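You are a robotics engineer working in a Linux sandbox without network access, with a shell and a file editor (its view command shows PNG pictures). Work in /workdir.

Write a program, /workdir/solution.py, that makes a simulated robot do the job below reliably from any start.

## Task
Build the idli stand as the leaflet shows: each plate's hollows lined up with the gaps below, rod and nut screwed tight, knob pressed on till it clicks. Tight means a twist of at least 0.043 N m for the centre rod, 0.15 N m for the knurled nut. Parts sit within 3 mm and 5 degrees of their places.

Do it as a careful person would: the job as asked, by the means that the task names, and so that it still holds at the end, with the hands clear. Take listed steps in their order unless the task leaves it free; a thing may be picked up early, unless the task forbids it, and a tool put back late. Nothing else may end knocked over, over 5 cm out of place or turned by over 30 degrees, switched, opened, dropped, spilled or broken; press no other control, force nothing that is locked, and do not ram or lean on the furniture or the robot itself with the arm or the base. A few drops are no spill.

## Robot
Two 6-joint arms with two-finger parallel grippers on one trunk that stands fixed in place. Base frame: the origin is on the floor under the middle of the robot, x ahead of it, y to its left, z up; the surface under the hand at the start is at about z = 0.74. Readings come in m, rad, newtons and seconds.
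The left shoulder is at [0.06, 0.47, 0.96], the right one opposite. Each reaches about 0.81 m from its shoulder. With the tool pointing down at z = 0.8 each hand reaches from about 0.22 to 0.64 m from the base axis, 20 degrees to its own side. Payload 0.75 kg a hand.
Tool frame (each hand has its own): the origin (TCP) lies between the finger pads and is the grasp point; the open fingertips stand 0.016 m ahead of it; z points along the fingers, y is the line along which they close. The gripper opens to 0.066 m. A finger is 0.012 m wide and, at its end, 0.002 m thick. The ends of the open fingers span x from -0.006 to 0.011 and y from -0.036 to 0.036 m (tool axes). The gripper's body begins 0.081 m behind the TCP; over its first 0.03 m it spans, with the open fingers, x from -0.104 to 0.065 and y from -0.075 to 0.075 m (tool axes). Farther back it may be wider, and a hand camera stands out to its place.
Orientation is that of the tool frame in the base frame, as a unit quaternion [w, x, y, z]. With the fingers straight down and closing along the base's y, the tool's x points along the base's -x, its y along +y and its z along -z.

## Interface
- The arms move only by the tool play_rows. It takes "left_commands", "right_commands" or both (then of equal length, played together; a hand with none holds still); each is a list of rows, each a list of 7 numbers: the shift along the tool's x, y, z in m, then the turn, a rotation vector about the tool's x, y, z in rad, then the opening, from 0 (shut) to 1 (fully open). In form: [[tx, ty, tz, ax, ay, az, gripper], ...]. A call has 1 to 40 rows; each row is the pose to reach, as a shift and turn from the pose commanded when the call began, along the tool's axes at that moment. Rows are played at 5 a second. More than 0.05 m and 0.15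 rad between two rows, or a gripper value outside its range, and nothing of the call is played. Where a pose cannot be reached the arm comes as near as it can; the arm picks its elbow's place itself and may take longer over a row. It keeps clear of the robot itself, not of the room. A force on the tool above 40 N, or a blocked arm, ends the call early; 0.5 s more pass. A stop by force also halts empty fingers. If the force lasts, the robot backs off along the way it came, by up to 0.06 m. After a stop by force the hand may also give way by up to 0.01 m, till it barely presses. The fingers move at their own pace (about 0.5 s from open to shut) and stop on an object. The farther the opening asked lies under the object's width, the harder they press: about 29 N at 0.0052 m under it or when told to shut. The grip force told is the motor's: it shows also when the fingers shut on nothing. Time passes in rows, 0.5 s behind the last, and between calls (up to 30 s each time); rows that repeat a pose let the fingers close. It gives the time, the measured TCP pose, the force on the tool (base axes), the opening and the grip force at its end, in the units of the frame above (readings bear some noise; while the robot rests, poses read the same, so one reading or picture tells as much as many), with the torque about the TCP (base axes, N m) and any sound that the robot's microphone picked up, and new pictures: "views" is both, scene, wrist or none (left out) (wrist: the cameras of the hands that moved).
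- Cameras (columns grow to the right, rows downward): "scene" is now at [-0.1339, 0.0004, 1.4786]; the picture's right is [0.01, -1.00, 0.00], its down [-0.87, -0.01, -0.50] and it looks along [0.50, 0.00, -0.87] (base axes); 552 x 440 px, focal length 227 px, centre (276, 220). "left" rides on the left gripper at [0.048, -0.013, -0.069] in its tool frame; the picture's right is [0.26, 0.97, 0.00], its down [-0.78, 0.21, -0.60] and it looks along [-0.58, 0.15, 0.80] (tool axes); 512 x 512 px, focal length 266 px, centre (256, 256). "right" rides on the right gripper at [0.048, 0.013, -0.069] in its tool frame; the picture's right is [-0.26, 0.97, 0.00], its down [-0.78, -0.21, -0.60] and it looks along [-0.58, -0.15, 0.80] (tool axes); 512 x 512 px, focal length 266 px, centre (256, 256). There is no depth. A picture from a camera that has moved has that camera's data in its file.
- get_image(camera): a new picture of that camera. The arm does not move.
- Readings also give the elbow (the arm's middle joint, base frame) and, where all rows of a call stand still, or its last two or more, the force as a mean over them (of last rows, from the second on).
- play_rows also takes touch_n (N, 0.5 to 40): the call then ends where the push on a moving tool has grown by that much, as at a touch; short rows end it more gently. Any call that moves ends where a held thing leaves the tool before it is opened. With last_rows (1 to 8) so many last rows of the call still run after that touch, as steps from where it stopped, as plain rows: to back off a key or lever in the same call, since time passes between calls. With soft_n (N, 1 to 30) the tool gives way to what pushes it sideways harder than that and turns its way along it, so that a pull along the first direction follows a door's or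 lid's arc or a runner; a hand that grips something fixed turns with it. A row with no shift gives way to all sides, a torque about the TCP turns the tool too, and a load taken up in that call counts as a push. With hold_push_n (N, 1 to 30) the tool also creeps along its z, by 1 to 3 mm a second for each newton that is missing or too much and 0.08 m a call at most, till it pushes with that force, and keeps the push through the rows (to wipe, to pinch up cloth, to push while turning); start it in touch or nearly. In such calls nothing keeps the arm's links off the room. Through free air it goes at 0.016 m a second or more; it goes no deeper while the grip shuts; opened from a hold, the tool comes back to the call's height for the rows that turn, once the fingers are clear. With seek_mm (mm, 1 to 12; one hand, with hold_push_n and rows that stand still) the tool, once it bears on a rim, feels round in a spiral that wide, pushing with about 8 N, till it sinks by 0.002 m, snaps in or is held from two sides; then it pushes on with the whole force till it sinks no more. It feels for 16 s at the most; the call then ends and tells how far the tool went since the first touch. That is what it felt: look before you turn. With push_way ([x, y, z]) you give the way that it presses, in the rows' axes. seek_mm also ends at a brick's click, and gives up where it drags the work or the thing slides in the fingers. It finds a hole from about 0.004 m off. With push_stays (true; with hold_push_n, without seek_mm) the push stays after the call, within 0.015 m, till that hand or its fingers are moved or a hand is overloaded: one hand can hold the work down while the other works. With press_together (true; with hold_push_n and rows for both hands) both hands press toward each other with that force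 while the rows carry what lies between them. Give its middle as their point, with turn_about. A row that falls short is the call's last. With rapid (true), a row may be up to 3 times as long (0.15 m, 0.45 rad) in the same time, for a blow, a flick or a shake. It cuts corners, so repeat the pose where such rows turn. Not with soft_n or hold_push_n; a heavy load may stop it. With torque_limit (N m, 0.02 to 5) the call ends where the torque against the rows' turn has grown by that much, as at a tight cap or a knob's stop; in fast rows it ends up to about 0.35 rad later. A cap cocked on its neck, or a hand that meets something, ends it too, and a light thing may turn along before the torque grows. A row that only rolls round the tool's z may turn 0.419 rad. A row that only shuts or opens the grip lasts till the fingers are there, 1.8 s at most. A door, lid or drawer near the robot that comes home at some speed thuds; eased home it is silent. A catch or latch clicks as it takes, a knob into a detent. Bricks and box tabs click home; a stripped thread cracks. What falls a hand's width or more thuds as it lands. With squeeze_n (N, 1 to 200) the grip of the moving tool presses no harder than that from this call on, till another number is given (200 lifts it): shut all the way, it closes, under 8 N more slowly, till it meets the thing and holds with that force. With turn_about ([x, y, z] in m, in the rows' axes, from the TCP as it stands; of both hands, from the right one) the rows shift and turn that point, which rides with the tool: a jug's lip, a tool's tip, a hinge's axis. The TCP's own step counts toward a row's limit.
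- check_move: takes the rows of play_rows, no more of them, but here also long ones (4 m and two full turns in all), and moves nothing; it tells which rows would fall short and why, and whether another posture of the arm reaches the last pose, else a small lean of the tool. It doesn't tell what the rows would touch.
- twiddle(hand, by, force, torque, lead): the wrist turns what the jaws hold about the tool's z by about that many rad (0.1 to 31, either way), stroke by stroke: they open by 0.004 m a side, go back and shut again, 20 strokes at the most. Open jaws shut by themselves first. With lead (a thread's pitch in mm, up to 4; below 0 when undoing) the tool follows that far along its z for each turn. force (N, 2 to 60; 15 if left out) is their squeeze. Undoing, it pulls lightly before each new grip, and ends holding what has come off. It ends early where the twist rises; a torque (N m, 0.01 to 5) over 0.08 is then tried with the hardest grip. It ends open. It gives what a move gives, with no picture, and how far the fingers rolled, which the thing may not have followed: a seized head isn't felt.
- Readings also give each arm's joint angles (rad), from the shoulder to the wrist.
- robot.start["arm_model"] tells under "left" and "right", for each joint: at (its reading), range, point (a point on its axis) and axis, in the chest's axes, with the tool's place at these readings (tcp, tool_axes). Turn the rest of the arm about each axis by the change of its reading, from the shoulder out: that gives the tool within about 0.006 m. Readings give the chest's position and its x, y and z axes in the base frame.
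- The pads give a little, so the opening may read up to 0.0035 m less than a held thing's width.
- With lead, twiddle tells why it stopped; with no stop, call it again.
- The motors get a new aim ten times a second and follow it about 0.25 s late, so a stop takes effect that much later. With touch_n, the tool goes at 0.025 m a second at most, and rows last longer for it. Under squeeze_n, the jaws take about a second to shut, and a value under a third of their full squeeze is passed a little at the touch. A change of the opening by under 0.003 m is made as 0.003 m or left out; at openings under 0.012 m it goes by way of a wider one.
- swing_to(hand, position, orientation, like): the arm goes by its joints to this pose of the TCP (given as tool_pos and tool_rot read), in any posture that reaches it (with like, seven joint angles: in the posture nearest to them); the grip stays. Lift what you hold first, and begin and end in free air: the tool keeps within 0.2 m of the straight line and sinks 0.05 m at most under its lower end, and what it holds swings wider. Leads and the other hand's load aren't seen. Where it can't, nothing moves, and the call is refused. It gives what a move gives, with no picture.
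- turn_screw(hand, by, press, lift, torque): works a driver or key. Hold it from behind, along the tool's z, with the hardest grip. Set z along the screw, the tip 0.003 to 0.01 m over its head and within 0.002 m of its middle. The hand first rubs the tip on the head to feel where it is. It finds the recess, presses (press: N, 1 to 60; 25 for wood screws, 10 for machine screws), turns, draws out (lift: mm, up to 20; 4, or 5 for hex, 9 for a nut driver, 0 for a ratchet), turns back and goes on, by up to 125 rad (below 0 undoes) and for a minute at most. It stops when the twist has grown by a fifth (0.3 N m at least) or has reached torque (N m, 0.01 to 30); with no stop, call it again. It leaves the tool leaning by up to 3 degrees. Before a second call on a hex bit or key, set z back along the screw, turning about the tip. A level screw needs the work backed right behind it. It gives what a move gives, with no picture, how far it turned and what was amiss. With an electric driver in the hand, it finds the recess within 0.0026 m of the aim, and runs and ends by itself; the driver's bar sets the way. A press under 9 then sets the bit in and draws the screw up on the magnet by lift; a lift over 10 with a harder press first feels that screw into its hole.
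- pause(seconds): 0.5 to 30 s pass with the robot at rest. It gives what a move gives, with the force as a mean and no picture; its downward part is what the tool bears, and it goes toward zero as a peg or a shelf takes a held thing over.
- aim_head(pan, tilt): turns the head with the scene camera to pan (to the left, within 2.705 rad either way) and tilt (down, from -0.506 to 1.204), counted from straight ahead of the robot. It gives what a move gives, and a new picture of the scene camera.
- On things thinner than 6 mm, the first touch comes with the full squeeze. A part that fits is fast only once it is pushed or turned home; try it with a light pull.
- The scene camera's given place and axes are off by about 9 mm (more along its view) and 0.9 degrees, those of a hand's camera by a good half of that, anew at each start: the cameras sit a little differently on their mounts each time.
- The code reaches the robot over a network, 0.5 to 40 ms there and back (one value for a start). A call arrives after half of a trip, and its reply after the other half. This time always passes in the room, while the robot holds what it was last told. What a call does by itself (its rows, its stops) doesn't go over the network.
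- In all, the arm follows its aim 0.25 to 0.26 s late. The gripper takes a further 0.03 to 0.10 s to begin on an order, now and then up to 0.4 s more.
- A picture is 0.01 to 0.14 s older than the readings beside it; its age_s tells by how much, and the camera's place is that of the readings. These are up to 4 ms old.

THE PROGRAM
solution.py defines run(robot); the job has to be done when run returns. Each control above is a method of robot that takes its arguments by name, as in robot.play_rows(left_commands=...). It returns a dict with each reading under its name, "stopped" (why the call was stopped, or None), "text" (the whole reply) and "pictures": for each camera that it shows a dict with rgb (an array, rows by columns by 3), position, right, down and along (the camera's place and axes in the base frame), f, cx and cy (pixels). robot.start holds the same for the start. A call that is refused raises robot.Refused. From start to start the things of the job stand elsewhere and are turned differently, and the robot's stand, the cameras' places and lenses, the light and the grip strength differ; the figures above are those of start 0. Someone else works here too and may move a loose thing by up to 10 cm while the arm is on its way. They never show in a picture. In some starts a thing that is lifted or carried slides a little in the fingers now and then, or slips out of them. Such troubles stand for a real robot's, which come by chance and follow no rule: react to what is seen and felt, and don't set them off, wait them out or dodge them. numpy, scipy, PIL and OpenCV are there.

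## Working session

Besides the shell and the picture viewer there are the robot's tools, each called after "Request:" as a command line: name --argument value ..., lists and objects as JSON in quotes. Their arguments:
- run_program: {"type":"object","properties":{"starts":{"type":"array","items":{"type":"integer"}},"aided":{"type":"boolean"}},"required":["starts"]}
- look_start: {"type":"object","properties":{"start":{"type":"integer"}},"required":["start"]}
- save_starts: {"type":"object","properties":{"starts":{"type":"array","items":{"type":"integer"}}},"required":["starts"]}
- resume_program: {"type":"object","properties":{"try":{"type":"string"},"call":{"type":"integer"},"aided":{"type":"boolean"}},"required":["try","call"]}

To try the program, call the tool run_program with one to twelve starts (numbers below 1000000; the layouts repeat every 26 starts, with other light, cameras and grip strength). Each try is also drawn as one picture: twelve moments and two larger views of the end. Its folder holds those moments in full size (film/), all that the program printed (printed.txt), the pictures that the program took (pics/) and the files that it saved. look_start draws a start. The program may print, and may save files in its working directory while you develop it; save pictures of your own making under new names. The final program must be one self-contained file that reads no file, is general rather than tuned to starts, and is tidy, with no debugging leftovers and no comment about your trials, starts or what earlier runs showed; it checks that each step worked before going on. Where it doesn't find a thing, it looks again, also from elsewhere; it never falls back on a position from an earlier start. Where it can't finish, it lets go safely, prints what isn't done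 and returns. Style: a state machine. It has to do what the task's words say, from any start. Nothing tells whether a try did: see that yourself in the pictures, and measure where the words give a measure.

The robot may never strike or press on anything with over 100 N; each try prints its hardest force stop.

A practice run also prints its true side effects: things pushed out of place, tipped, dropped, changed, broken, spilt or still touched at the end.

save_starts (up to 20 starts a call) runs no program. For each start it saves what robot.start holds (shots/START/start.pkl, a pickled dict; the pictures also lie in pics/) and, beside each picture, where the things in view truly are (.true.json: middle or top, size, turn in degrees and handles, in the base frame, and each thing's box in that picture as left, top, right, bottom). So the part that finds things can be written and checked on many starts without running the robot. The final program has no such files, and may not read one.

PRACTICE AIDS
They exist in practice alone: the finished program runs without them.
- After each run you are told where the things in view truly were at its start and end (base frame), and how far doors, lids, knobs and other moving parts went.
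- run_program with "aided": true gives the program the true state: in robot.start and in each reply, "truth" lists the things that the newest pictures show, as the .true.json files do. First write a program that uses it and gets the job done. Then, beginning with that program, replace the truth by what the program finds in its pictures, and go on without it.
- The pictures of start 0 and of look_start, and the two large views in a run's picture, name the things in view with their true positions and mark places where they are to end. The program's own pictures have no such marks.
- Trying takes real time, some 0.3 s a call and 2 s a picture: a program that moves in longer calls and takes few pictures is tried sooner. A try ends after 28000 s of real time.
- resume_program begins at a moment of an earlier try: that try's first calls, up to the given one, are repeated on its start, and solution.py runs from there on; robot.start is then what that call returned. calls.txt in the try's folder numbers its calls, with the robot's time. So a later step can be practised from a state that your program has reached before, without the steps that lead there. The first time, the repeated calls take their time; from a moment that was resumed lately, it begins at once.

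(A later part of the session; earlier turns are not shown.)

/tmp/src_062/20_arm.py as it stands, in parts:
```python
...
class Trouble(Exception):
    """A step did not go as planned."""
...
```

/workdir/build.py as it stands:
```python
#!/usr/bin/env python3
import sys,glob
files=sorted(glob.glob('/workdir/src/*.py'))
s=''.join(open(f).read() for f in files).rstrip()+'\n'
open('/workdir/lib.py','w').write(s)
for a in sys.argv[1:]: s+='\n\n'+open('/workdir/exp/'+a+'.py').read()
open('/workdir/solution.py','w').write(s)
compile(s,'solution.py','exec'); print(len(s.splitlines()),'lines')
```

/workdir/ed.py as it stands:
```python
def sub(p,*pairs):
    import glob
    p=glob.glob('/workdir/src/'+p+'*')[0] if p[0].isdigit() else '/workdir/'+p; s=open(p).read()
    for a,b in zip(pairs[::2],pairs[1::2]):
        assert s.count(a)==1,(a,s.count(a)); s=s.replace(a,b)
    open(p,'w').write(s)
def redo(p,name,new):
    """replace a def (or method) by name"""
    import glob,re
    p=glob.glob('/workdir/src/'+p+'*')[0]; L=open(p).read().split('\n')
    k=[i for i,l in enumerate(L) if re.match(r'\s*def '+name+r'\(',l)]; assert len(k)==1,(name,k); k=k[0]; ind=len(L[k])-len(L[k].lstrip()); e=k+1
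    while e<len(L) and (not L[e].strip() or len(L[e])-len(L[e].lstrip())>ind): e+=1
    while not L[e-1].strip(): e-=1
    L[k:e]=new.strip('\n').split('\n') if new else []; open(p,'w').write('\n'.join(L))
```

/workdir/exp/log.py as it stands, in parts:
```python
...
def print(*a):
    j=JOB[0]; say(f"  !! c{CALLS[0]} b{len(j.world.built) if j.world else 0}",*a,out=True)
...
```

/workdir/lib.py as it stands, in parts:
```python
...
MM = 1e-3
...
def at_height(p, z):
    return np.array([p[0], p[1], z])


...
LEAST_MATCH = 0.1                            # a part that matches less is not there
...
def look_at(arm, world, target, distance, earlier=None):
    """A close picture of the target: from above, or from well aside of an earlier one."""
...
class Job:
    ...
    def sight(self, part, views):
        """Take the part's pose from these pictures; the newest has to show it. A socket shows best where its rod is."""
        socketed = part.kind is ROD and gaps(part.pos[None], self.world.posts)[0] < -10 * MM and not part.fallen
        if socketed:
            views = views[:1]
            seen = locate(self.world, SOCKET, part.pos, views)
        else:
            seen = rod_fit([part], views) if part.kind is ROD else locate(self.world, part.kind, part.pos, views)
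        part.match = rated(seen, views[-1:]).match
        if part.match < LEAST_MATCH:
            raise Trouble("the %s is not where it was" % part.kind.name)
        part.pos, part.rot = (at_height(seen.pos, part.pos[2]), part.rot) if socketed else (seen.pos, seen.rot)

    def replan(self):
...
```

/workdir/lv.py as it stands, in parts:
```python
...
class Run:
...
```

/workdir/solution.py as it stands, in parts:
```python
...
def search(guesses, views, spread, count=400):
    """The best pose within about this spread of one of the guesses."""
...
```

View /workdir/view/a.png

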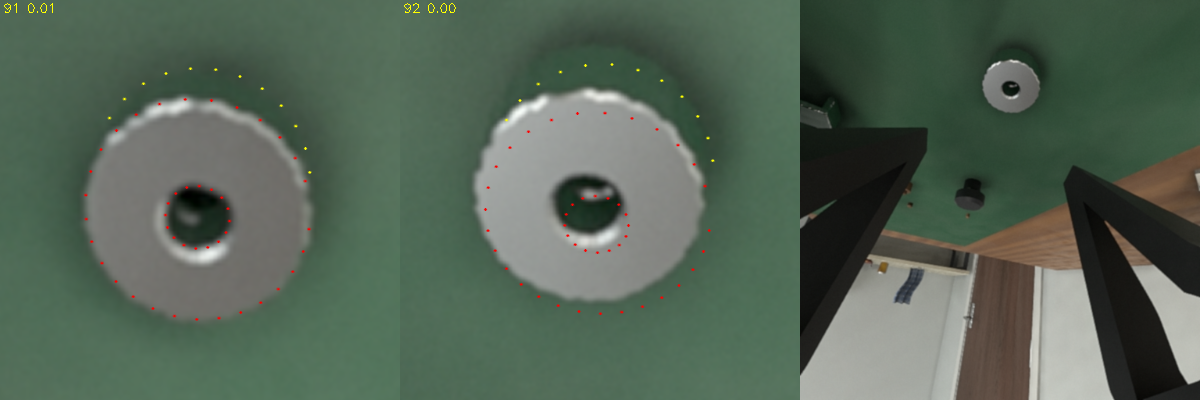

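```bash
cd /workdir && cat > /tmp/t.py <<'E'
from ed import *
sub('60','''        if part.match < LEAST_MATCH:
            raise Trouble("the %s is not where it was" % part.kind.name)
        part.pos, part.rot = (at_height(seen.pos, part.pos[2]), part.rot) if socketed else (seen.pos, seen.rot)
''','''        if part.match >= LEAST_MATCH:
            part.pos, part.rot = (at_height(seen.pos, part.pos[2]), part.rot) if socketed else (seen.pos, seen.rot)
        elif len(views) > 1:
            self.sight(part, views[-1:])
        else:
            raise Trouble("the %s is not where it was" % part.kind.name)
''')
E
python3 - < /tmp/t.py && ./build.py log && cat src/20_arm.py && cat > /tmp/t.py <<'E'
from lv import *
import lv
R=Run('062_start127')
v=R[110]; j=v.job; arm=v.arm; w=j.world; p=j.plan.part
p.pos=np.array([525.4,12,759.5])*MM
arm.follow=lambda path,**k:print('follow',len(path)); arm.learn=lambda:None; arm.look=lambda:v
look_at(arm,w,p.pos,.17,v)
V=[R[91],R[92]]; j=V[1].job; j.sight(j.plan.part,V); print(j.plan.part.pos/MM,j.plan.part.match)
E
OMP_NUM_THREADS=1 python3 - < /tmp/t.py | sed 's/np.float64//g'
```

```text
2344 lines
# -------------------------------------------------------------------- arms

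FULL_OPENING = 0.066
JOINT_STIFFNESS = np.array([43, 265, 227, 10.4, 37, 10.4])     # N m per rad
PLATFORM_FRONT, PLATFORM_TOP = 0.192, 0.840  # of the robot's own base, with the margin that it keeps
GRIP = np.array([0.0035, 0.0, 0.011])        # the spot between the fingertips that holds things
FINGER_BODY = ((0.003, 0.002, 0.011, 0.005), (0.001, 0.004, -0.002, 0.009),
               (-0.003, 0.009, -0.022, 0.017), (-0.006, 0.016, -0.05, 0.027))
HAND_BODY = np.array([[x, y, -0.098, 0.022] for x in (-0.02, 0.007) for y in (-0.058, -0.029, 0, 0.029, 0.058)]
                     + [[-0.088, y, -0.113, 0.023] for y in (-0.008, 0.008)]
                     + [[-0.062, 0, -0.134, 0.025], [0, 0, -0.125, 0.042], [0, 0, -0.16, 0.042], [0, 0, -HAND, 0.045]])


class Trouble(Exception):
    """A step did not go as planned."""


class Arm:
    """One arm, moved in true poses: it makes up for joint offsets, sag and friction."""

    def __init__(self, robot, side):
        self.robot, self.side = robot, side
        self.offsets = np.zeros(6)           # true joint angles less the readings
        self.base_error = np.zeros(6)        # the shoulder's shift and turn, base frame
        self.mount_error = np.zeros(6)       # the camera's shift and turn, tool frame
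        self.opening = FULL_OPENING
        self.trim = np.zeros((2, 6))         # learnt corrections to both edges of the friction band
        self.way = np.zeros(6)               # the edge that each joint is on, from -1 to 1
        self.heard = ""                      # the sounds since this was last cleared
        self.drift = 0                       # calls since the command was last known exactly
        self.note(robot.start)
        self.aim = self.q.copy()
        self.command = forward(side, self.q)
        camera = robot.start["pictures"][side]
        pos, rot = self.command
        self.mount = rot.T @ (camera["position"] - pos), camera_axes(camera) @ rot
        self.body = np.vstack([[0.051, self.mount[0][1], -0.082, 0.02], HAND_BODY])
        self.gains = np.ones(3)              # these undo the camera's colour cast

    def note(self, reply):
        """Take in the readings of a reply."""
        side = self.side
        self.reply = reply
        q = np.delete(np.array(reply[side + "_joint angles"]), 2)
        pos, rot = forward(side, q)
        w, x, y, z = reply[side + "_tool_rot"]
        turn = vector_of(Rotation.from_quat([x, y, z, w]).as_matrix() @ rot.T)
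        weight = np.r_[[1 / 0.1e-3] * 3, [1 / 0.8e-3] * 3, [1 / 0.8e-3] * 6]
        rows = np.vstack([jacobian(side, q), np.eye(6)]) * weight[:, None]
        miss = np.r_[reply[side + "_tool_pos"] - pos, turn, np.zeros(6)] * weight
        self.q = q + np.linalg.lstsq(rows, miss, rcond=None)[0]
        self.pos, self.rot = self.pose_at(self.q)
        self.gap = reply[side + "_finger_gap"]
        shoulder = jacobian(side, self.q)[:, 1]
        force = reply.get(side + "_mean force", reply[side + "_wrist_force"])
        self.push = shoulder @ np.r_[force, reply[side + "_ft_torque"]] / shoulder[2]
        self.strain = np.linalg.norm(force)
        self.heard += str(reply.get("heard", ""))
        return reply

    def links_at(self, q):
        """At these readings: the true places of the elbow, the wrist and the tool, and the tool's rotation."""
        pos, rot, points, _ = chain(self.side, q + self.offsets)
        tilt, shoulder = rot_of(self.base_error[3:]), SHOULDER[self.side]
        return (np.array([points[2], points[4], pos]) - shoulder) @ tilt.T + shoulder + self.base_error[:3], tilt @ rot

    def pose_at(self, q):
        places, rot = self.links_at(q)
        return places[2], rot

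    def joints_for(self, pos, rot):
        """The readings at which the tool truly has this pose; None if out of reach."""
        tilt, shoulder = rot_of(self.base_error[3:]), SHOULDER[self.side]
        q = inverse(self.side, (pos - shoulder - self.base_error[:3]) @ tilt + shoulder, tilt.T @ rot)
        if q is None:
            return None
        q = q - self.offsets
        return q if np.all(q > JOINT_MIN) and np.all(q < JOINT_MAX) and self.platform_room(q, pos) > 0 else None

    def platform_room(self, q, pos):
        """How far the hand, with the tool at about pos and as the robot reckons it, keeps off the robot's base."""
        if pos[0] > PLATFORM_FRONT + 0.27 or pos[2] > PLATFORM_TOP + 0.12:
            return 1.0
        pos, rot = forward(self.side, q)
        beyond = np.maximum(pos + self.body[:, :3] @ rot.T - [PLATFORM_FRONT, np.inf, PLATFORM_TOP], 0)
        return float((np.linalg.norm(beyond, axis=1) - self.body[:, 3]).min())

    def point(self, local):
        """Where a point that rides with the tool is now."""
        return self.pos + self.rot @ local

    def sync(self):
        """Make the command a known one again, where the arm stands."""
        sag, _ = joint_slack(self.side, self.q)
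        q = self.q - sag
        pos, rot = forward(self.side, q)
        x, y, z, w = Rotation.from_matrix(rot).as_quat()
        with contextlib.suppress(self.robot.Refused):
            self.note(self.robot.swing_to(hand=self.side, position=pos.tolist(), orientation=[w, x, y, z],
                                          like=np.insert(q, 2, 0).tolist()))
            self.command, self.drift = (pos, rot), 0
        self.aim, self.way[:], self.trim[:] = self.q.copy(), 0, 0

    def send(self, poses, **options):
        """Play commanded poses as rows, split where they are too long."""
        steps = [self.command]
        for pos, rot in poses:
            p0, r0 = steps[-1]
            shift, turn = np.linalg.norm(pos - p0), vector_of(r0.T @ rot)
            most = 0.41 if shift + flat(turn) < 1e-6 else 0.14
            count = int(max(shift / 0.047, np.linalg.norm(turn) / most)) + 1
            steps += [(p0 + (pos - p0) * t, r0 @ rot_of(turn * t)) for t in np.arange(1, count) / count] + [(pos, rot)]
        for first in range(1, len(steps), 40):
            pos, rot = self.command
            rows = [[*(rot.T @ (p - pos)).tolist(), *vector_of(rot.T @ r).tolist(),
                     float(np.clip(self.opening / FULL_OPENING, 0, 1))] for p, r in steps[first:first + 40]]
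            reply = self.note(self.robot.play_rows(**{self.side + "_commands": rows}, **options))
            self.command, self.drift = steps[first:first + 40][-1], self.drift + 1
            if reply["stopped"]:
                self.command = forward(self.side, self.q)
                self.sync()
                if "torque grew" in reply["text"]:
                    break
                raise Trouble("the %s arm was stopped: %s" % (self.side, reply["stopped"]))
        return reply

    def command_for(self, q, force=0.0):
        """The command under which the arm has these readings and presses down with this force."""
        sag, band = joint_slack(self.side, q)
        trim = (self.trim[0] * (1 - self.way) + self.trim[1] * (1 + self.way)) / 2
        lean = jacobian(self.side, q + self.offsets)[2] * -force / JOINT_STIFFNESS
        return forward(self.side, q - sag + band * self.way + trim + lean)

    def follow(self, path, hold=1, force=0.0, **options):
        """Go through these joint readings, one a row."""
        poses = []
        for q in path:
            self.way = np.clip(self.way + (q - self.aim) / 0.6e-3, -1, 1)
            self.aim = q
            poses.append(self.command_for(q, force))
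        return self.send(poses + poses[-1:] * hold, **options)

    def learn(self, gain=0.7):
        """After a move through free air: correct the band's edges by what the joints fell short."""
        if np.abs(self.aim - self.q).max() > 0.15:
            self.sync()
            raise Trouble("the %s arm fell short" % self.side)
        miss = gain * np.clip(self.aim - self.q, -0.015, 0.015)
        self.trim[0] += miss * (self.way < -0.99)
        self.trim[1] += miss * (self.way > 0.99)
        self.aim = self.q.copy()

    def joint_path(self, start, goal, step=0.028):
        """Rows of a move that is straight in the joints."""
        poses = [forward(self.side, start + (goal - start) * t) for t in np.linspace(0, 1, 9)]
        shift = max(np.linalg.norm(a[0] - b[0]) for a, b in zip(poses, poses[1:]))
        turn = max(np.linalg.norm(vector_of(a[1].T @ b[1])) for a, b in zip(poses, poses[1:]))
        count = int(8 * max(shift / step, turn / (3.4 * step), np.abs(goal - start).max() / (40 * step))) + 1
        return [start + (goal - start) * (k + 1) / count for k in range(count)]

    def line_path(self, start, pos, rot, step=0.02):
        """Rows of a straight move of the tool; None if it leaves the reach."""
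        p0, r0 = self.pose_at(start)
        turn = vector_of(r0.T @ rot)
        count = int(max(np.linalg.norm(pos - p0) / step, np.linalg.norm(turn) / (4 * step))) + 1
        path = [start]
        for t in np.arange(1, count + 1) / count:
            q = self.joints_for(p0 + (pos - p0) * t, r0 @ rot_of(turn * t))
                return None
            path.append(q)
        return path[1:]

    def line(self, pos, rot, step=0.02, hold=1, free=True, **options):
        path = self.line_path(self.aim, pos, rot, step)
        if path is None:
            raise Trouble("a straight move is out of reach")
        reply = self.follow(path, hold, **options)
        if free:
            self.learn()
        return reply

    def settle(self, pos, rot, within=(0.6 * MM, 0.6 * MM, 1.0 * MM), point=np.zeros(3), tries=8):
        """Bring the tool, and this point of it above all, onto a pose by small steps that spare reversals.

        It gives up where it meets more force than the joints' friction would show.
        """
        within, pos = np.asarray(within), pos + rot @ point
        for _ in range(tries):
            miss = pos - self.point(point)
            if np.all(np.abs(miss) < within) or self.push > 9 or self.strain > 22:
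                break
            weight = np.r_[2 / within, [1 / (0.5 * DEG)] * 3]
            rows = jacobian(self.side, self.q + self.offsets, point) * weight[:, None]
            wanted = np.r_[miss, vector_of(rot @ self.rot.T)] * weight
            ease = np.full(6, 10e-3)
            band = joint_slack(self.side, self.q)[1]
            for _ in range(3):
                step = np.linalg.lstsq(np.vstack([rows, np.diag(1 / ease)]), np.r_[wanted, np.zeros(6)], rcond=None)[0]
                ease = np.where(step * self.way < 0, np.minimum(ease, 2e-5 / band), ease)
            moving = np.abs(step) > 0.5e-3
            turned = moving & (np.sign(step) != self.way)
            self.way = np.where(moving, np.sign(step), self.way)
            self.trim[(self.way > 0).astype(int), range(6)] -= 0.1 * band * self.way * turned
            self.aim = self.q + step * moving
            self.follow([self.aim])
            self.learn()
        return pos - self.point(point)

    def grip(self, opening, rows=3, **options):
        self.opening = opening
        return self.send([self.command] * rows, **options)

    def bear_down(self, force, q):
        """Stay at these readings and press down on what the tool holds or touches."""
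        sag, band = joint_slack(self.side, q)
        lean = jacobian(self.side, q + self.offsets)[:3].T @ (-force * UP) / JOINT_STIFFNESS
        lean[1] += band[1] * (force > 0)
        self.way[:], self.aim = 0, q.copy()
        return self.send([forward(self.side, q - sag + self.trim.mean(0) * [0, 1, 1, 0, 0, 0] + lean)] * 2)

    @property
    def rolled(self):
        """How far the wrist is rolled; more screws in."""
        return self.q[5] * JOINT_SIGN[self.side][5]

    def roll(self, angle, step=0.4, **options):
        pos, rot = self.command
        count = int(abs(angle) / step) + 1
        reply = self.send([(pos, rot @ rot_z(angle * (k + 1) / count)) for k in range(count)], **options)
        self.aim = np.r_[self.aim[:5], self.q[5]]
        return reply

    def camera_at(self, q):
        pos, rot = self.pose_at(q)
        place, axes = self.camera_in_tool()
        return pos + rot @ place, axes @ rot.T

    def camera_in_tool(self):
        return self.mount[0] + self.mount_error[:3], rot_of(self.mount_error[3:]) @ self.mount[1]

    def look(self):
        """Hold still and take a picture."""
        picture = self.send([self.command], views="wrist")["pictures"][self.side]
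        view = View(picture, *self.camera_at(self.q))
        view.arm, view.q = self, self.q.copy()
        view.hidden = finger_mask(view, self.gap)
        return view


follow 1
[524.49   9.11 759.47] 0.8406573487112339
```

View /workdir/start0/pics/000_scene.png

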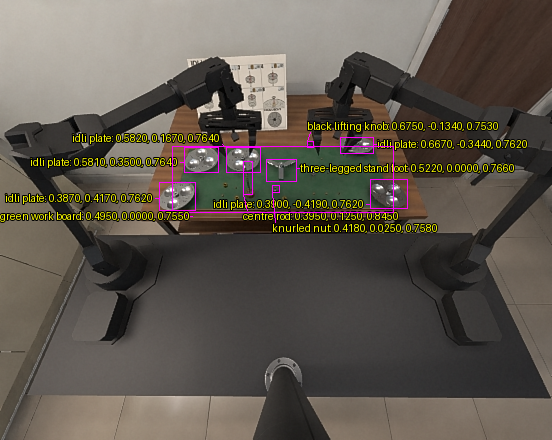

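```bash
cd /workdir && cat src/10_kin.py src/15_view.py src/30_calib.py
```

```text
# ---------------------------------------------------------------- geometry

def unit(v):
    return v / (np.linalg.norm(v, axis=-1, keepdims=True) + 1e-12)


def wrap(angle, period=2 * np.pi):
    return (angle + period / 2) % period - period / 2


def rot_y(a):
    c, s = np.cos(a), np.sin(a)
    return np.array([[c, 0, s], [0, 1, 0], [-s, 0, c]])


def rot_z(a):
    c, s = np.cos(a), np.sin(a)
    return np.array([[c, -s, 0], [s, c, 0], [0, 0, 1]])


def rot_of(vector):
    return cv2.Rodrigues(np.asarray(vector, float))[0]


def vector_of(rot):
    return Rotation.from_matrix(rot).as_rotvec()


def angle_between(a, b):
    return float(np.arccos(np.clip(unit(a) @ unit(b), -1, 1)))


def turn_onto(a, b):
    """The smallest rotation that takes direction a to direction b."""
    return rot_of(unit(np.cross(a, b)) * angle_between(a, b))


def heading(angle):
    return np.array([np.cos(angle), np.sin(angle), 0.0])


def bearing(v):
    return float(np.arctan2(v[1], v[0]))


def flat(v):
    """Length of the level part of v."""
    return np.hypot(v[..., 0], v[..., 1])


def at_height(p, z):
    return np.array([p[0], p[1], z])


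def tool_rot(yaw, tilt=0.0, roll=0.0):
    """Fingers down, then tipped by tilt so that they point toward yaw."""
    return rot_z(yaw) @ rot_y(np.pi - tilt) @ rot_z(roll)


# -------------------------------------------------------------- kinematics

SHOULDER = {"left": np.array([0.06, 0.47, 0.96]), "right": np.array([0.06, -0.47, 0.96])}
JOINT_SIGN = {"left": np.array([-1.0, 1, 1, -1, 1, -1]), "right": np.ones(6)}
UPPER_ARM = np.array([0.05955, 0.0, 0.3])
FOREARM, HAND = 0.3, 0.1997
JOINT_MIN = np.array([-2.9, -1.7, 0.45, -2.6, 0.22, -2.9])   # clear of stops and singularities
JOINT_MAX = np.array([2.9, 1.18, 2.9, 2.6, 2.1, 2.9])


def chain(side, q):
    """Tool position and rotation, and a point and the axis of every joint."""
    a = q * JOINT_SIGN[side]
    base = rot_z(a[0])
    upper = base @ rot_y(a[1])
    fore = upper @ rot_y(a[2])
    rolled = fore @ rot_z(a[3])
    rot = rolled @ rot_y(a[4]) @ rot_z(a[5])
    shoulder = SHOULDER[side]
    elbow = shoulder + upper @ UPPER_ARM
    wrist = elbow + fore[:, 2] * FOREARM
    points = np.array([shoulder, shoulder, elbow, wrist, wrist, wrist])
    axes = np.array([UP, base[:, 1], base[:, 1], fore[:, 2], rolled[:, 1], rot[:, 2]])
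    return wrist + rot[:, 2] * HAND, rot, points, axes * JOINT_SIGN[side][:, None]


def forward(side, q):
    return chain(side, q)[:2]


def jacobian(side, q, point=np.zeros(3)):
    """Motion of a point of the tool, and the tool's turn, per joint."""
    pos, rot, points, axes = chain(side, q)
    return np.vstack([np.cross(axes, pos + rot @ point - points).T, axes.T])


def inverse(side, pos, rot):
    """Joint angles with the elbow up and the wrist bent down; None if out of reach."""
    wrist = pos - rot[:, 2] * HAND - SHOULDER[side]
    upper, crank = np.linalg.norm(UPPER_ARM), np.arctan2(UPPER_ARM[0], UPPER_ARM[2])
    cosine = (wrist @ wrist - upper ** 2 - FOREARM ** 2) / (2 * upper * FOREARM)
    if abs(cosine) > 1:
        return None
    bend = np.arccos(cosine)
    lean = np.arctan2(flat(wrist), wrist[2]) - np.arctan2(FOREARM * np.sin(bend), upper + FOREARM * cosine)
    m = (rot_z(bearing(wrist)) @ rot_y(lean + bend)).T @ rot
    q = [bearing(wrist), lean - crank, bend + crank, np.arctan2(m[1, 2], m[0, 2]),
         np.arccos(np.clip(m[2, 2], -1, 1)), np.arctan2(m[2, 1], -m[2, 0])]
    return np.array(q) * JOINT_SIGN[side]


def shoulder_load(side, q):
    """Torque of the arm's own weight about the shoulder, N m."""
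    pos, _, points, _ = chain(side, q)
    out = heading(q[0] * JOINT_SIGN[side][0])
    return float((np.array([points[2], points[4], pos]) - points[0]) @ out @ [8.1, 8.1, 3.3])


def joint_slack(side, q):
    """How far each joint sags under its command, and half the band that friction leaves it."""
    load = shoulder_load(side, q)
    sag = np.array([0, 1.0 + 2.4 * load, 9.0, 0, 1.5, 0]) * 1e-3
    band = np.array([2.2, 4.5 + 1.25 * abs(load), 7.0, 2.5, 3.2, 2.5]) * 1e-3
    return sag, band


# ---------------------------------------------------------------- pictures

def camera_axes(picture):
    u, _, v = np.linalg.svd([picture["right"], picture["down"], picture["along"]])
    return u @ v


def sample(image, pixels):
    """The image's values at these pixel positions."""
    pixels = np.asarray(pixels, np.float32) - 0.5
    grid = pixels.reshape(-1, pixels.shape[-2], 2)
    values = cv2.remap(image, grid[..., 0], grid[..., 1], cv2.INTER_LINEAR, borderMode=cv2.BORDER_REPLICATE)
    return values.reshape(pixels.shape[:-1] + image.shape[2:])


def rising_edges(image, pixels, normals, reach):
    """Along each normal, the offset and the slope of the steepest rise."""
    steps = np.arange(-reach - 1, reach + 1.01, 0.5)
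    values = sample(image, pixels[:, None] + normals[:, None] * steps[:, None])
    slopes = values[:, 2:] - values[:, :-2]
    best = slopes[:, 1:-1].argmax(1) + 1
    before, peak, after = (slopes[np.arange(len(best)), best + k] for k in (-1, 0, 1))
    fraction = np.clip((before - after) / (2 * (before - 2 * peak + after) - 1e-9), -1, 1)
    return steps[best + 1] + 0.5 * fraction, peak


class View:
    """A picture and the pose of its camera."""

    def __init__(self, picture, pos, axes):
        self.rgb = picture["rgb"]
        self.f, self.centre = picture["f"], np.array([picture["cx"], picture["cy"]])
        self.pos, self.axes, self.up = pos, axes, UP
        self.arm = self.q = None
        self.hidden = self.board = None      # the pixels that show the fingers, and the board's top
        self.maps = {}
        self.toll = 0.25                     # what an edge costs where the part doesn't stand out by its colour

    def project(self, points):
        local = (points - self.pos) @ self.axes.T
        return self.centre + self.f * local[..., :2] / np.maximum(local[..., 2:], 1e-3)

    def shows(self, points, margin=3):
        pixels = self.project(points)
        return np.all((pixels > margin) & (pixels < 2 * self.centre - margin), axis=-1)

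    def colours(self):
        """The picture without its camera's colour cast."""
        return (self.rgb * self.arm.gains).astype(np.float32)

    def rays(self, pixels):
        level = (np.asarray(pixels) - self.centre) / self.f
        return level @ self.axes[:2] + self.axes[2]

    def at_level(self, pixels, z):
        """Where the rays through these pixels meet the height z."""
        rays = self.rays(pixels)
        return self.pos + rays * (z - self.pos[2]) / np.minimum(rays[..., 2:], -1e-3)


# ------------------------------------------------------------- calibration

TABLE_Z, BOARD_Z = 0.740, 0.752
FELT_HALF = np.array([0.1655, 0.4255])
FELT_COLOUR = np.array([50.0, 76.0, 57.0])
GLANCES = ((0.0, 1.04), (0.4, 0.9), (-0.4, 0.9))  # pan and tilt of the head
PARKED = np.array([-0.15, -0.6, 2.0, 0.0, 1.5, -1.8])
SURVEY = np.array([[-0.57, 0.21, 1.34, 0.73, 1.83, 0.60], [0.37, 0.50, 0.75, 0.53, 1.93, 0.50],
                   [0.83, 0.23, 1.24, -0.06, 1.26, 2.20], [0.67, -0.07, 1.80, 0.50, 1.59, 1.00],
                   [0.82, 0.22, 1.35, -0.60, 1.18, -1.00], [0.55, 0.47, 0.95, -0.69, 1.91, -1.67],
                   [0.03, 0.23, 1.24, -0.03, 1.19, -2.20], [0.27, 0.36, 1.11, -0.61, 1.65, -0.92]])


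def greenness(rgb):
    return (rgb[..., 1] - rgb[..., 0]) / (rgb[..., 1] + rgb[..., 0] + 10)


def colour_gains(views, board):
    """Factors that give the felt its true colour in the pictures of one camera."""
    grid = np.mgrid[-0.8:0.81:0.05, -0.9:0.91:0.025].reshape(2, -1).T * FELT_HALF
    points = at_height(board, BOARD_Z) + grid @ rot_z(board[2]).T[:2]
    colours = np.vstack([sample(view.rgb, view.project(points))[view.shows(points)] for view in views]).astype(float)
    colours = colours[colours.sum(1) > 0.5 * np.median(colours.sum(1))]
    green = greenness(colours)
    return FELT_COLOUR / np.median(colours[green > np.median(green)], axis=0)


def felt_edges(rgb):
    """Pixels where the green felt ends on wood."""
    smooth = cv2.GaussianBlur(rgb, (0, 0), 0.8)
    green = greenness(smooth)
    mask = cv2.morphologyEx((green > 0.02).astype(np.uint8), cv2.MORPH_OPEN, np.ones((3, 3), np.uint8))
    outlines = [c[:, 0] for c in cv2.findContours(mask, cv2.RETR_EXTERNAL, cv2.CHAIN_APPROX_NONE)[0] if len(c) > 60]
    if not outlines:
        return np.zeros((0, 2))
    pixels = np.concatenate(outlines)[::4] + 0.5
    soft = cv2.GaussianBlur(green, (0, 0), 1.5)
    normals = -unit(sample(np.dstack(np.gradient(soft)[::-1]), pixels))
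    across = pixels[:, None] + normals[:, None] * np.arange(-4, 5)[:, None]
    shade = sample(green, across)
    good = ((shade[:, 0] > 0.06) & (shade[:, -1] < -0.06) & (sample(smooth.sum(2), across).min(1) > 70)
            & (pixels.min(1) > 6) & np.all(pixels < np.array(rgb.shape[1::-1]) - 6, axis=1))
    offsets, _ = rising_edges(smooth[..., 0] - smooth[..., 1], pixels, normals, 2.5)
    return (pixels + normals * offsets[:, None])[good]


def felt_misses(view, pixels, board):
    """How far, in pixels, each point lies from the nearest of the felt's four edges."""
    rays, axes, middle = view.rays(pixels), rot_z(board[2]).T, at_height(board, BOARD_Z)
    planes = np.array([np.cross(middle + sign * FELT_HALF[k] * axes[k] - view.pos, axes[1 - k])
                       for k in (0, 1) for sign in (-1, 1)])
    misses = rays @ planes.T * view.f / flat(planes @ view.axes.T)
    return misses[np.arange(len(rays)), np.abs(misses).argmin(1)]


def find_board(view):
    """The board's rough place (x, y, turn) in the scene picture; None if it doesn't show."""
    smooth = cv2.GaussianBlur(view.rgb.astype(np.float32), (0, 0), 0.8)
    mask = (greenness(smooth) > 0.08) & (smooth[..., 1] > 1.08 * smooth[..., 2])
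    points = view.at_level(np.argwhere(ndimage.binary_opening(mask))[:, ::-1] + 0.5, BOARD_Z)
    points = points[(np.abs(points[:, 0] - 0.5) < 0.35) & (np.abs(points[:, 1]) < 0.7)]
    if len(points) < 500:
        return None
    return np.r_[np.percentile(points[:, :2], [1, 99], axis=0).mean(0), 0.0]


FINGER_TIP = np.array([[-1.7, 33, 16], [9.3, 35, 16]]) * MM    # two corners of an open finger
FINGER_BACK = np.array([[-0.39, 0.115, -1], [0.2, 0.46, -1]])  # the ways its edges run from them


def hand_view(view):
    """The same camera, placed in the tool frame."""
    local = copy.copy(view)
    local.pos, local.axes = view.arm.camera_in_tool()
    local.up, local.toll = view.arm.pose_at(view.q)[1].T @ UP, 0.0
    return local


def finger_mask(view, gap=FULL_OPENING):
    """The pixels that the fingers cover."""
    mask = np.zeros(view.rgb.shape[:2], np.uint8)
    for side in (-1, 1):
        corners = (np.vstack([FINGER_TIP, FINGER_TIP + FINGER_BACK * 0.092]) - [0, (FULL_OPENING - gap) / 2, 0]) * [1, side, 1]
        cv2.fillConvexPoly(mask, cv2.convexHull(hand_view(view).project(corners).astype(np.int32)), 1)
    return ndimage.binary_dilation(mask, iterations=5)


def finger_outline(views):
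    """Points on the open fingers' edges, where these pictures show them, and the edges' normals."""
    steps = [(np.array([1, 0, 0]), t) for t in (2, 3.5, 5, 6.5)] + [(FINGER_BACK[0], t) for t in (6, 12, 18, 24)]
    points, ahead = (np.array([(FINGER_TIP[0] + way * (t + more) * MM) * [1, side, 1]
                               for side in (-1, 1) for way, t in steps]) for more in (0, 1))
    view = hand_view(views[0])
    pixels = view.project(points)
    normals = unit(view.project(ahead) - pixels)[:, ::-1] * [1, -1]
    inner = view.project(points * [0, 1, 0] + [0.004, 0, 0.006])
    normals *= np.sign(((pixels - inner) * normals).sum(1))[:, None]
    mean = np.mean([v.rgb.sum(2) for v in views], axis=0).astype(np.float32)
    offsets, _ = rising_edges(cv2.GaussianBlur(mean, (0, 0), 1), pixels, normals, 14)
    return points, pixels + normals * offsets[:, None], normals


def calibrate(views, board):
    """Fit joint offsets, shoulders, camera mounts and the board's place to the felt's edges and the fingers.

    Returns the board's place and the usual miss in pixels.
    """
    own = {view.arm: [v for v in views if v.arm is view.arm] for view in views}
    for arm in own:
        arm.gains = colour_gains(own[arm], board)
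    edges = [felt_edges(view.colours()) for view in views]
    per_arm = [0.04] * 6 + [0.003] * 3 + [0.008, 0.008, 1e-6] + [0.008] * 3 + [0.01] * 3
    spread = np.array(per_arm * len(own) + [0.03, 0.03, 0.02])
    fingers = {}

    def misses(x):
        for arm, errors in zip(own, (x * spread)[:-3].reshape(-1, 3, 6)):
            arm.offsets, arm.base_error, arm.mount_error = errors
        result = [x]
        for view, pixels in zip(views, edges):
            view.pos, view.axes = view.arm.camera_at(view.q)
            result.append(felt_misses(view, pixels, board + (x * spread)[-3:]))
        for arm, (points, pixels, normals) in fingers.items():
            result.append(((hand_view(own[arm][0]).project(points) - pixels) * normals).sum(1))
        return np.concatenate(result)

    x = np.zeros(len(spread))
    for scale in (10, 3, None, 3, 0.7):
        if scale is None:
            fingers.update({arm: finger_outline(own[arm]) for arm in own})
        else:
            x = least_squares(misses, x, loss="cauchy", f_scale=scale, max_nfev=10).x
            miss = misses(x)
    for arm in own:
        arm.note(arm.reply)
    for view in views:
        view.hidden = finger_mask(view)
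    return board + (x * spread)[-3:], float(np.median(np.abs(miss)))
```

```bash
cd /workdir && ./build.py && cat build.py && python3 - <<'E'
import ast,re,collections
src=open('solution.py').read(); tree=ast.parse(src)
names=collections.Counter(re.findall(r'[A-Za-z_]\w*',re.sub(r'""".*?"""|#[^\n]*','',src,flags=re.S)))
print('once:',[n for n,c in names.items() if c==1 and re.search(r'(def|class) %s\b|^\s*(\w+, )*%s(, \w+)* = |self\.%s\b|import %s'%(n,n,n,n),src,re.M)])
for f in ast.walk(tree):
    if isinstance(f,ast.FunctionDef):
        used=collections.Counter(n.id for n in ast.walk(f) if isinstance(n,ast.Name) and isinstance(n.ctx,ast.Load))
        st={n.id for n in ast.walk(f) if isinstance(n,ast.Name) and isinstance(n.ctx,ast.Store)}|{a.arg for a in f.args.args}
        u=[s for s in st if s not in used and s not in('_','self')]
        if u: print(f.name,'unused',u)
L=src.splitlines(); print(len(L),[ (k+1,len(l)) for k,l in enumerate(L) if len(l)>125])
print([l for l in L if re.search(r'print\(|open\(|start \d|trial|\brun \d',l)])
E
```

```text
2240 lines
#!/usr/bin/env python3
import sys,glob
files=sorted(glob.glob('/workdir/src/*.py'))
s=''.join(open(f).read() for f in files).rstrip()+'\n'
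open('/workdir/lib.py','w').write(s)
for a in sys.argv[1:]: s+='\n\n'+open('/workdir/exp/'+a+'.py').read()
open('/workdir/solution.py','w').write(s)
compile(s,'solution.py','exec'); print(len(s.splitlines()),'lines')
once: ['numpy', 'TIP_LENGTH', 'survey', 'choose', 'examine', 'pick', 'set_down', 'hang_rod', 'plant_rod', 'thread', 'inspect', 'align', 'screw', 'tighten_rod', 'tighten_nut', 'press', 'recover']
2240 [(538, 127), (664, 131), (724, 130), (762, 128), (898, 131), (1055, 137), (1086, 128), (1087, 140), (1276, 127), (1283, 126), (1288, 131), (1411, 126), (1470, 134), (1804, 127), (2206, 134)]
['            print("Not done:", ", ".join(undone))', '                print("%s: %s" % (state.name, trouble))']
```

```bash
cd /workdir && awk 'length>122{print NR": "$0}' solution.py
```

```text
538:         corners = (np.vstack([FINGER_TIP, FINGER_TIP + FINGER_BACK * 0.092]) - [0, (FULL_OPENING - gap) / 2, 0]) * [1, side, 1]
656:     leg = [edge_rows(np.array([[x, side * 10, -7.3] for x in range(20, 67, 5)]), UP, [0, side, 0], 5.0) for side in (-1, 1)]
664:     return np.vstack([rows[rows[:, 10] == 0] for rows in shaft] + [turned_edges([(0, -130), (9.5, -130), (9.5, -142), (0, -142)])])
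724:             legs = [[*(r * heading(a)[:2]), -0.015, 0.012] for r in (0.022, 0.035, 0.048, 0.06) for a in np.arange(3) * 120 * DEG]
762:         return min((heading(self.board[2] + a * DEG) for a in (0, 90, 180, 270)), key=lambda way: self.inside(point + way * MM))
869:         worth = steps * (inner[..., 0] - outer[..., 0]) - view.toll * np.abs(steps) + 0.6 * contrast / (contrast + 0.1) - 0.2
898:     (gained, _), (roughly, possible) = (scores(part.kind, views, part.pos[None], part.rot[None], reach * MM) for reach in (0.6, 1))
989:         likeness = np.maximum(self.likeness("steel"), self.likeness("black")) if kind in GREY else self.likeness(kind.finish)
1014:         pale = ndimage.binary_opening(pale & (self.points[..., 0] > self.world.board[0] + FELT_HALF[0]), np.ones((12, 20)))
1055:     ways = [search([world.resting(kind, spot, rot) for spot in spots for rot in rots], views, [0.003, 0.003, 0.002, 0.25, 0.25, 0], 4000)
1086:         guesses = {SOCKET: guesses, WASHER: guesses * 4 + poses(LYING[:12]), SLEEVE: poses(LYING + [UPSIDE_DOWN] * 4)}.get(kind)
1087:         tipped = search(guesses, views, [within, within, 0.003, 0.25, 0.25, 0], 4000) if guesses else leaning_fit(world, kind, place, views)
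1276:     shifts = np.array([3.5] if kind.period else [1.5, 3.0, 4.5])[:, None] * MM * UP + beside * 3 * MM * world.outward(part.pos)
1283:             for skew, pitch in itertools.product(pair, PITCHES[(PITCHES > -0.1) & (PITCHES < 1)] if kind.period else PITCHES):
1288:                     cost += 4 * max(abs(pitch - 0.1) - 0.2, 0) * (kind is ROD and not part.fallen)    # to keep its collar in sight
1411:     room = np.minimum(gaps(points, world.columns(ignore=[part])) - 10 * MM, world.inside(points) - 10 * MM) - part.kind.extent
1470:     plans = (put_aside(arms, world, other, site, lambda *_: True) for other in sorted(others, key=distance) if distance(other) < 0.05)
1489:             plan.cost += 3 * ramp(flat(plan.part.pos - site.pos), 0.15, 0.25)    # the nearest first, while the stand is low
1611:         if before - z > 12 * MM or (stalled and arm.push > TOUCH) or arm.joints_for(at_height(pos, z - drop), rot) is None:
1804:         found += self.tell_apart(unknown, [kind for kind in GREY if kind in wanted and all(p.kind is not kind for p in found)])
1884:         alone = wide.kind is PLATE and flat(seen.pos - wide.pos) < 6 * MM and (wide is self.unchecked or abs(turn) > 3 * DEG)
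2206:         undone = [part.kind.name + " not made fast" for part in built if part.kind in (ROD, NUT, KNOB) and part.kind not in self.fast]
```

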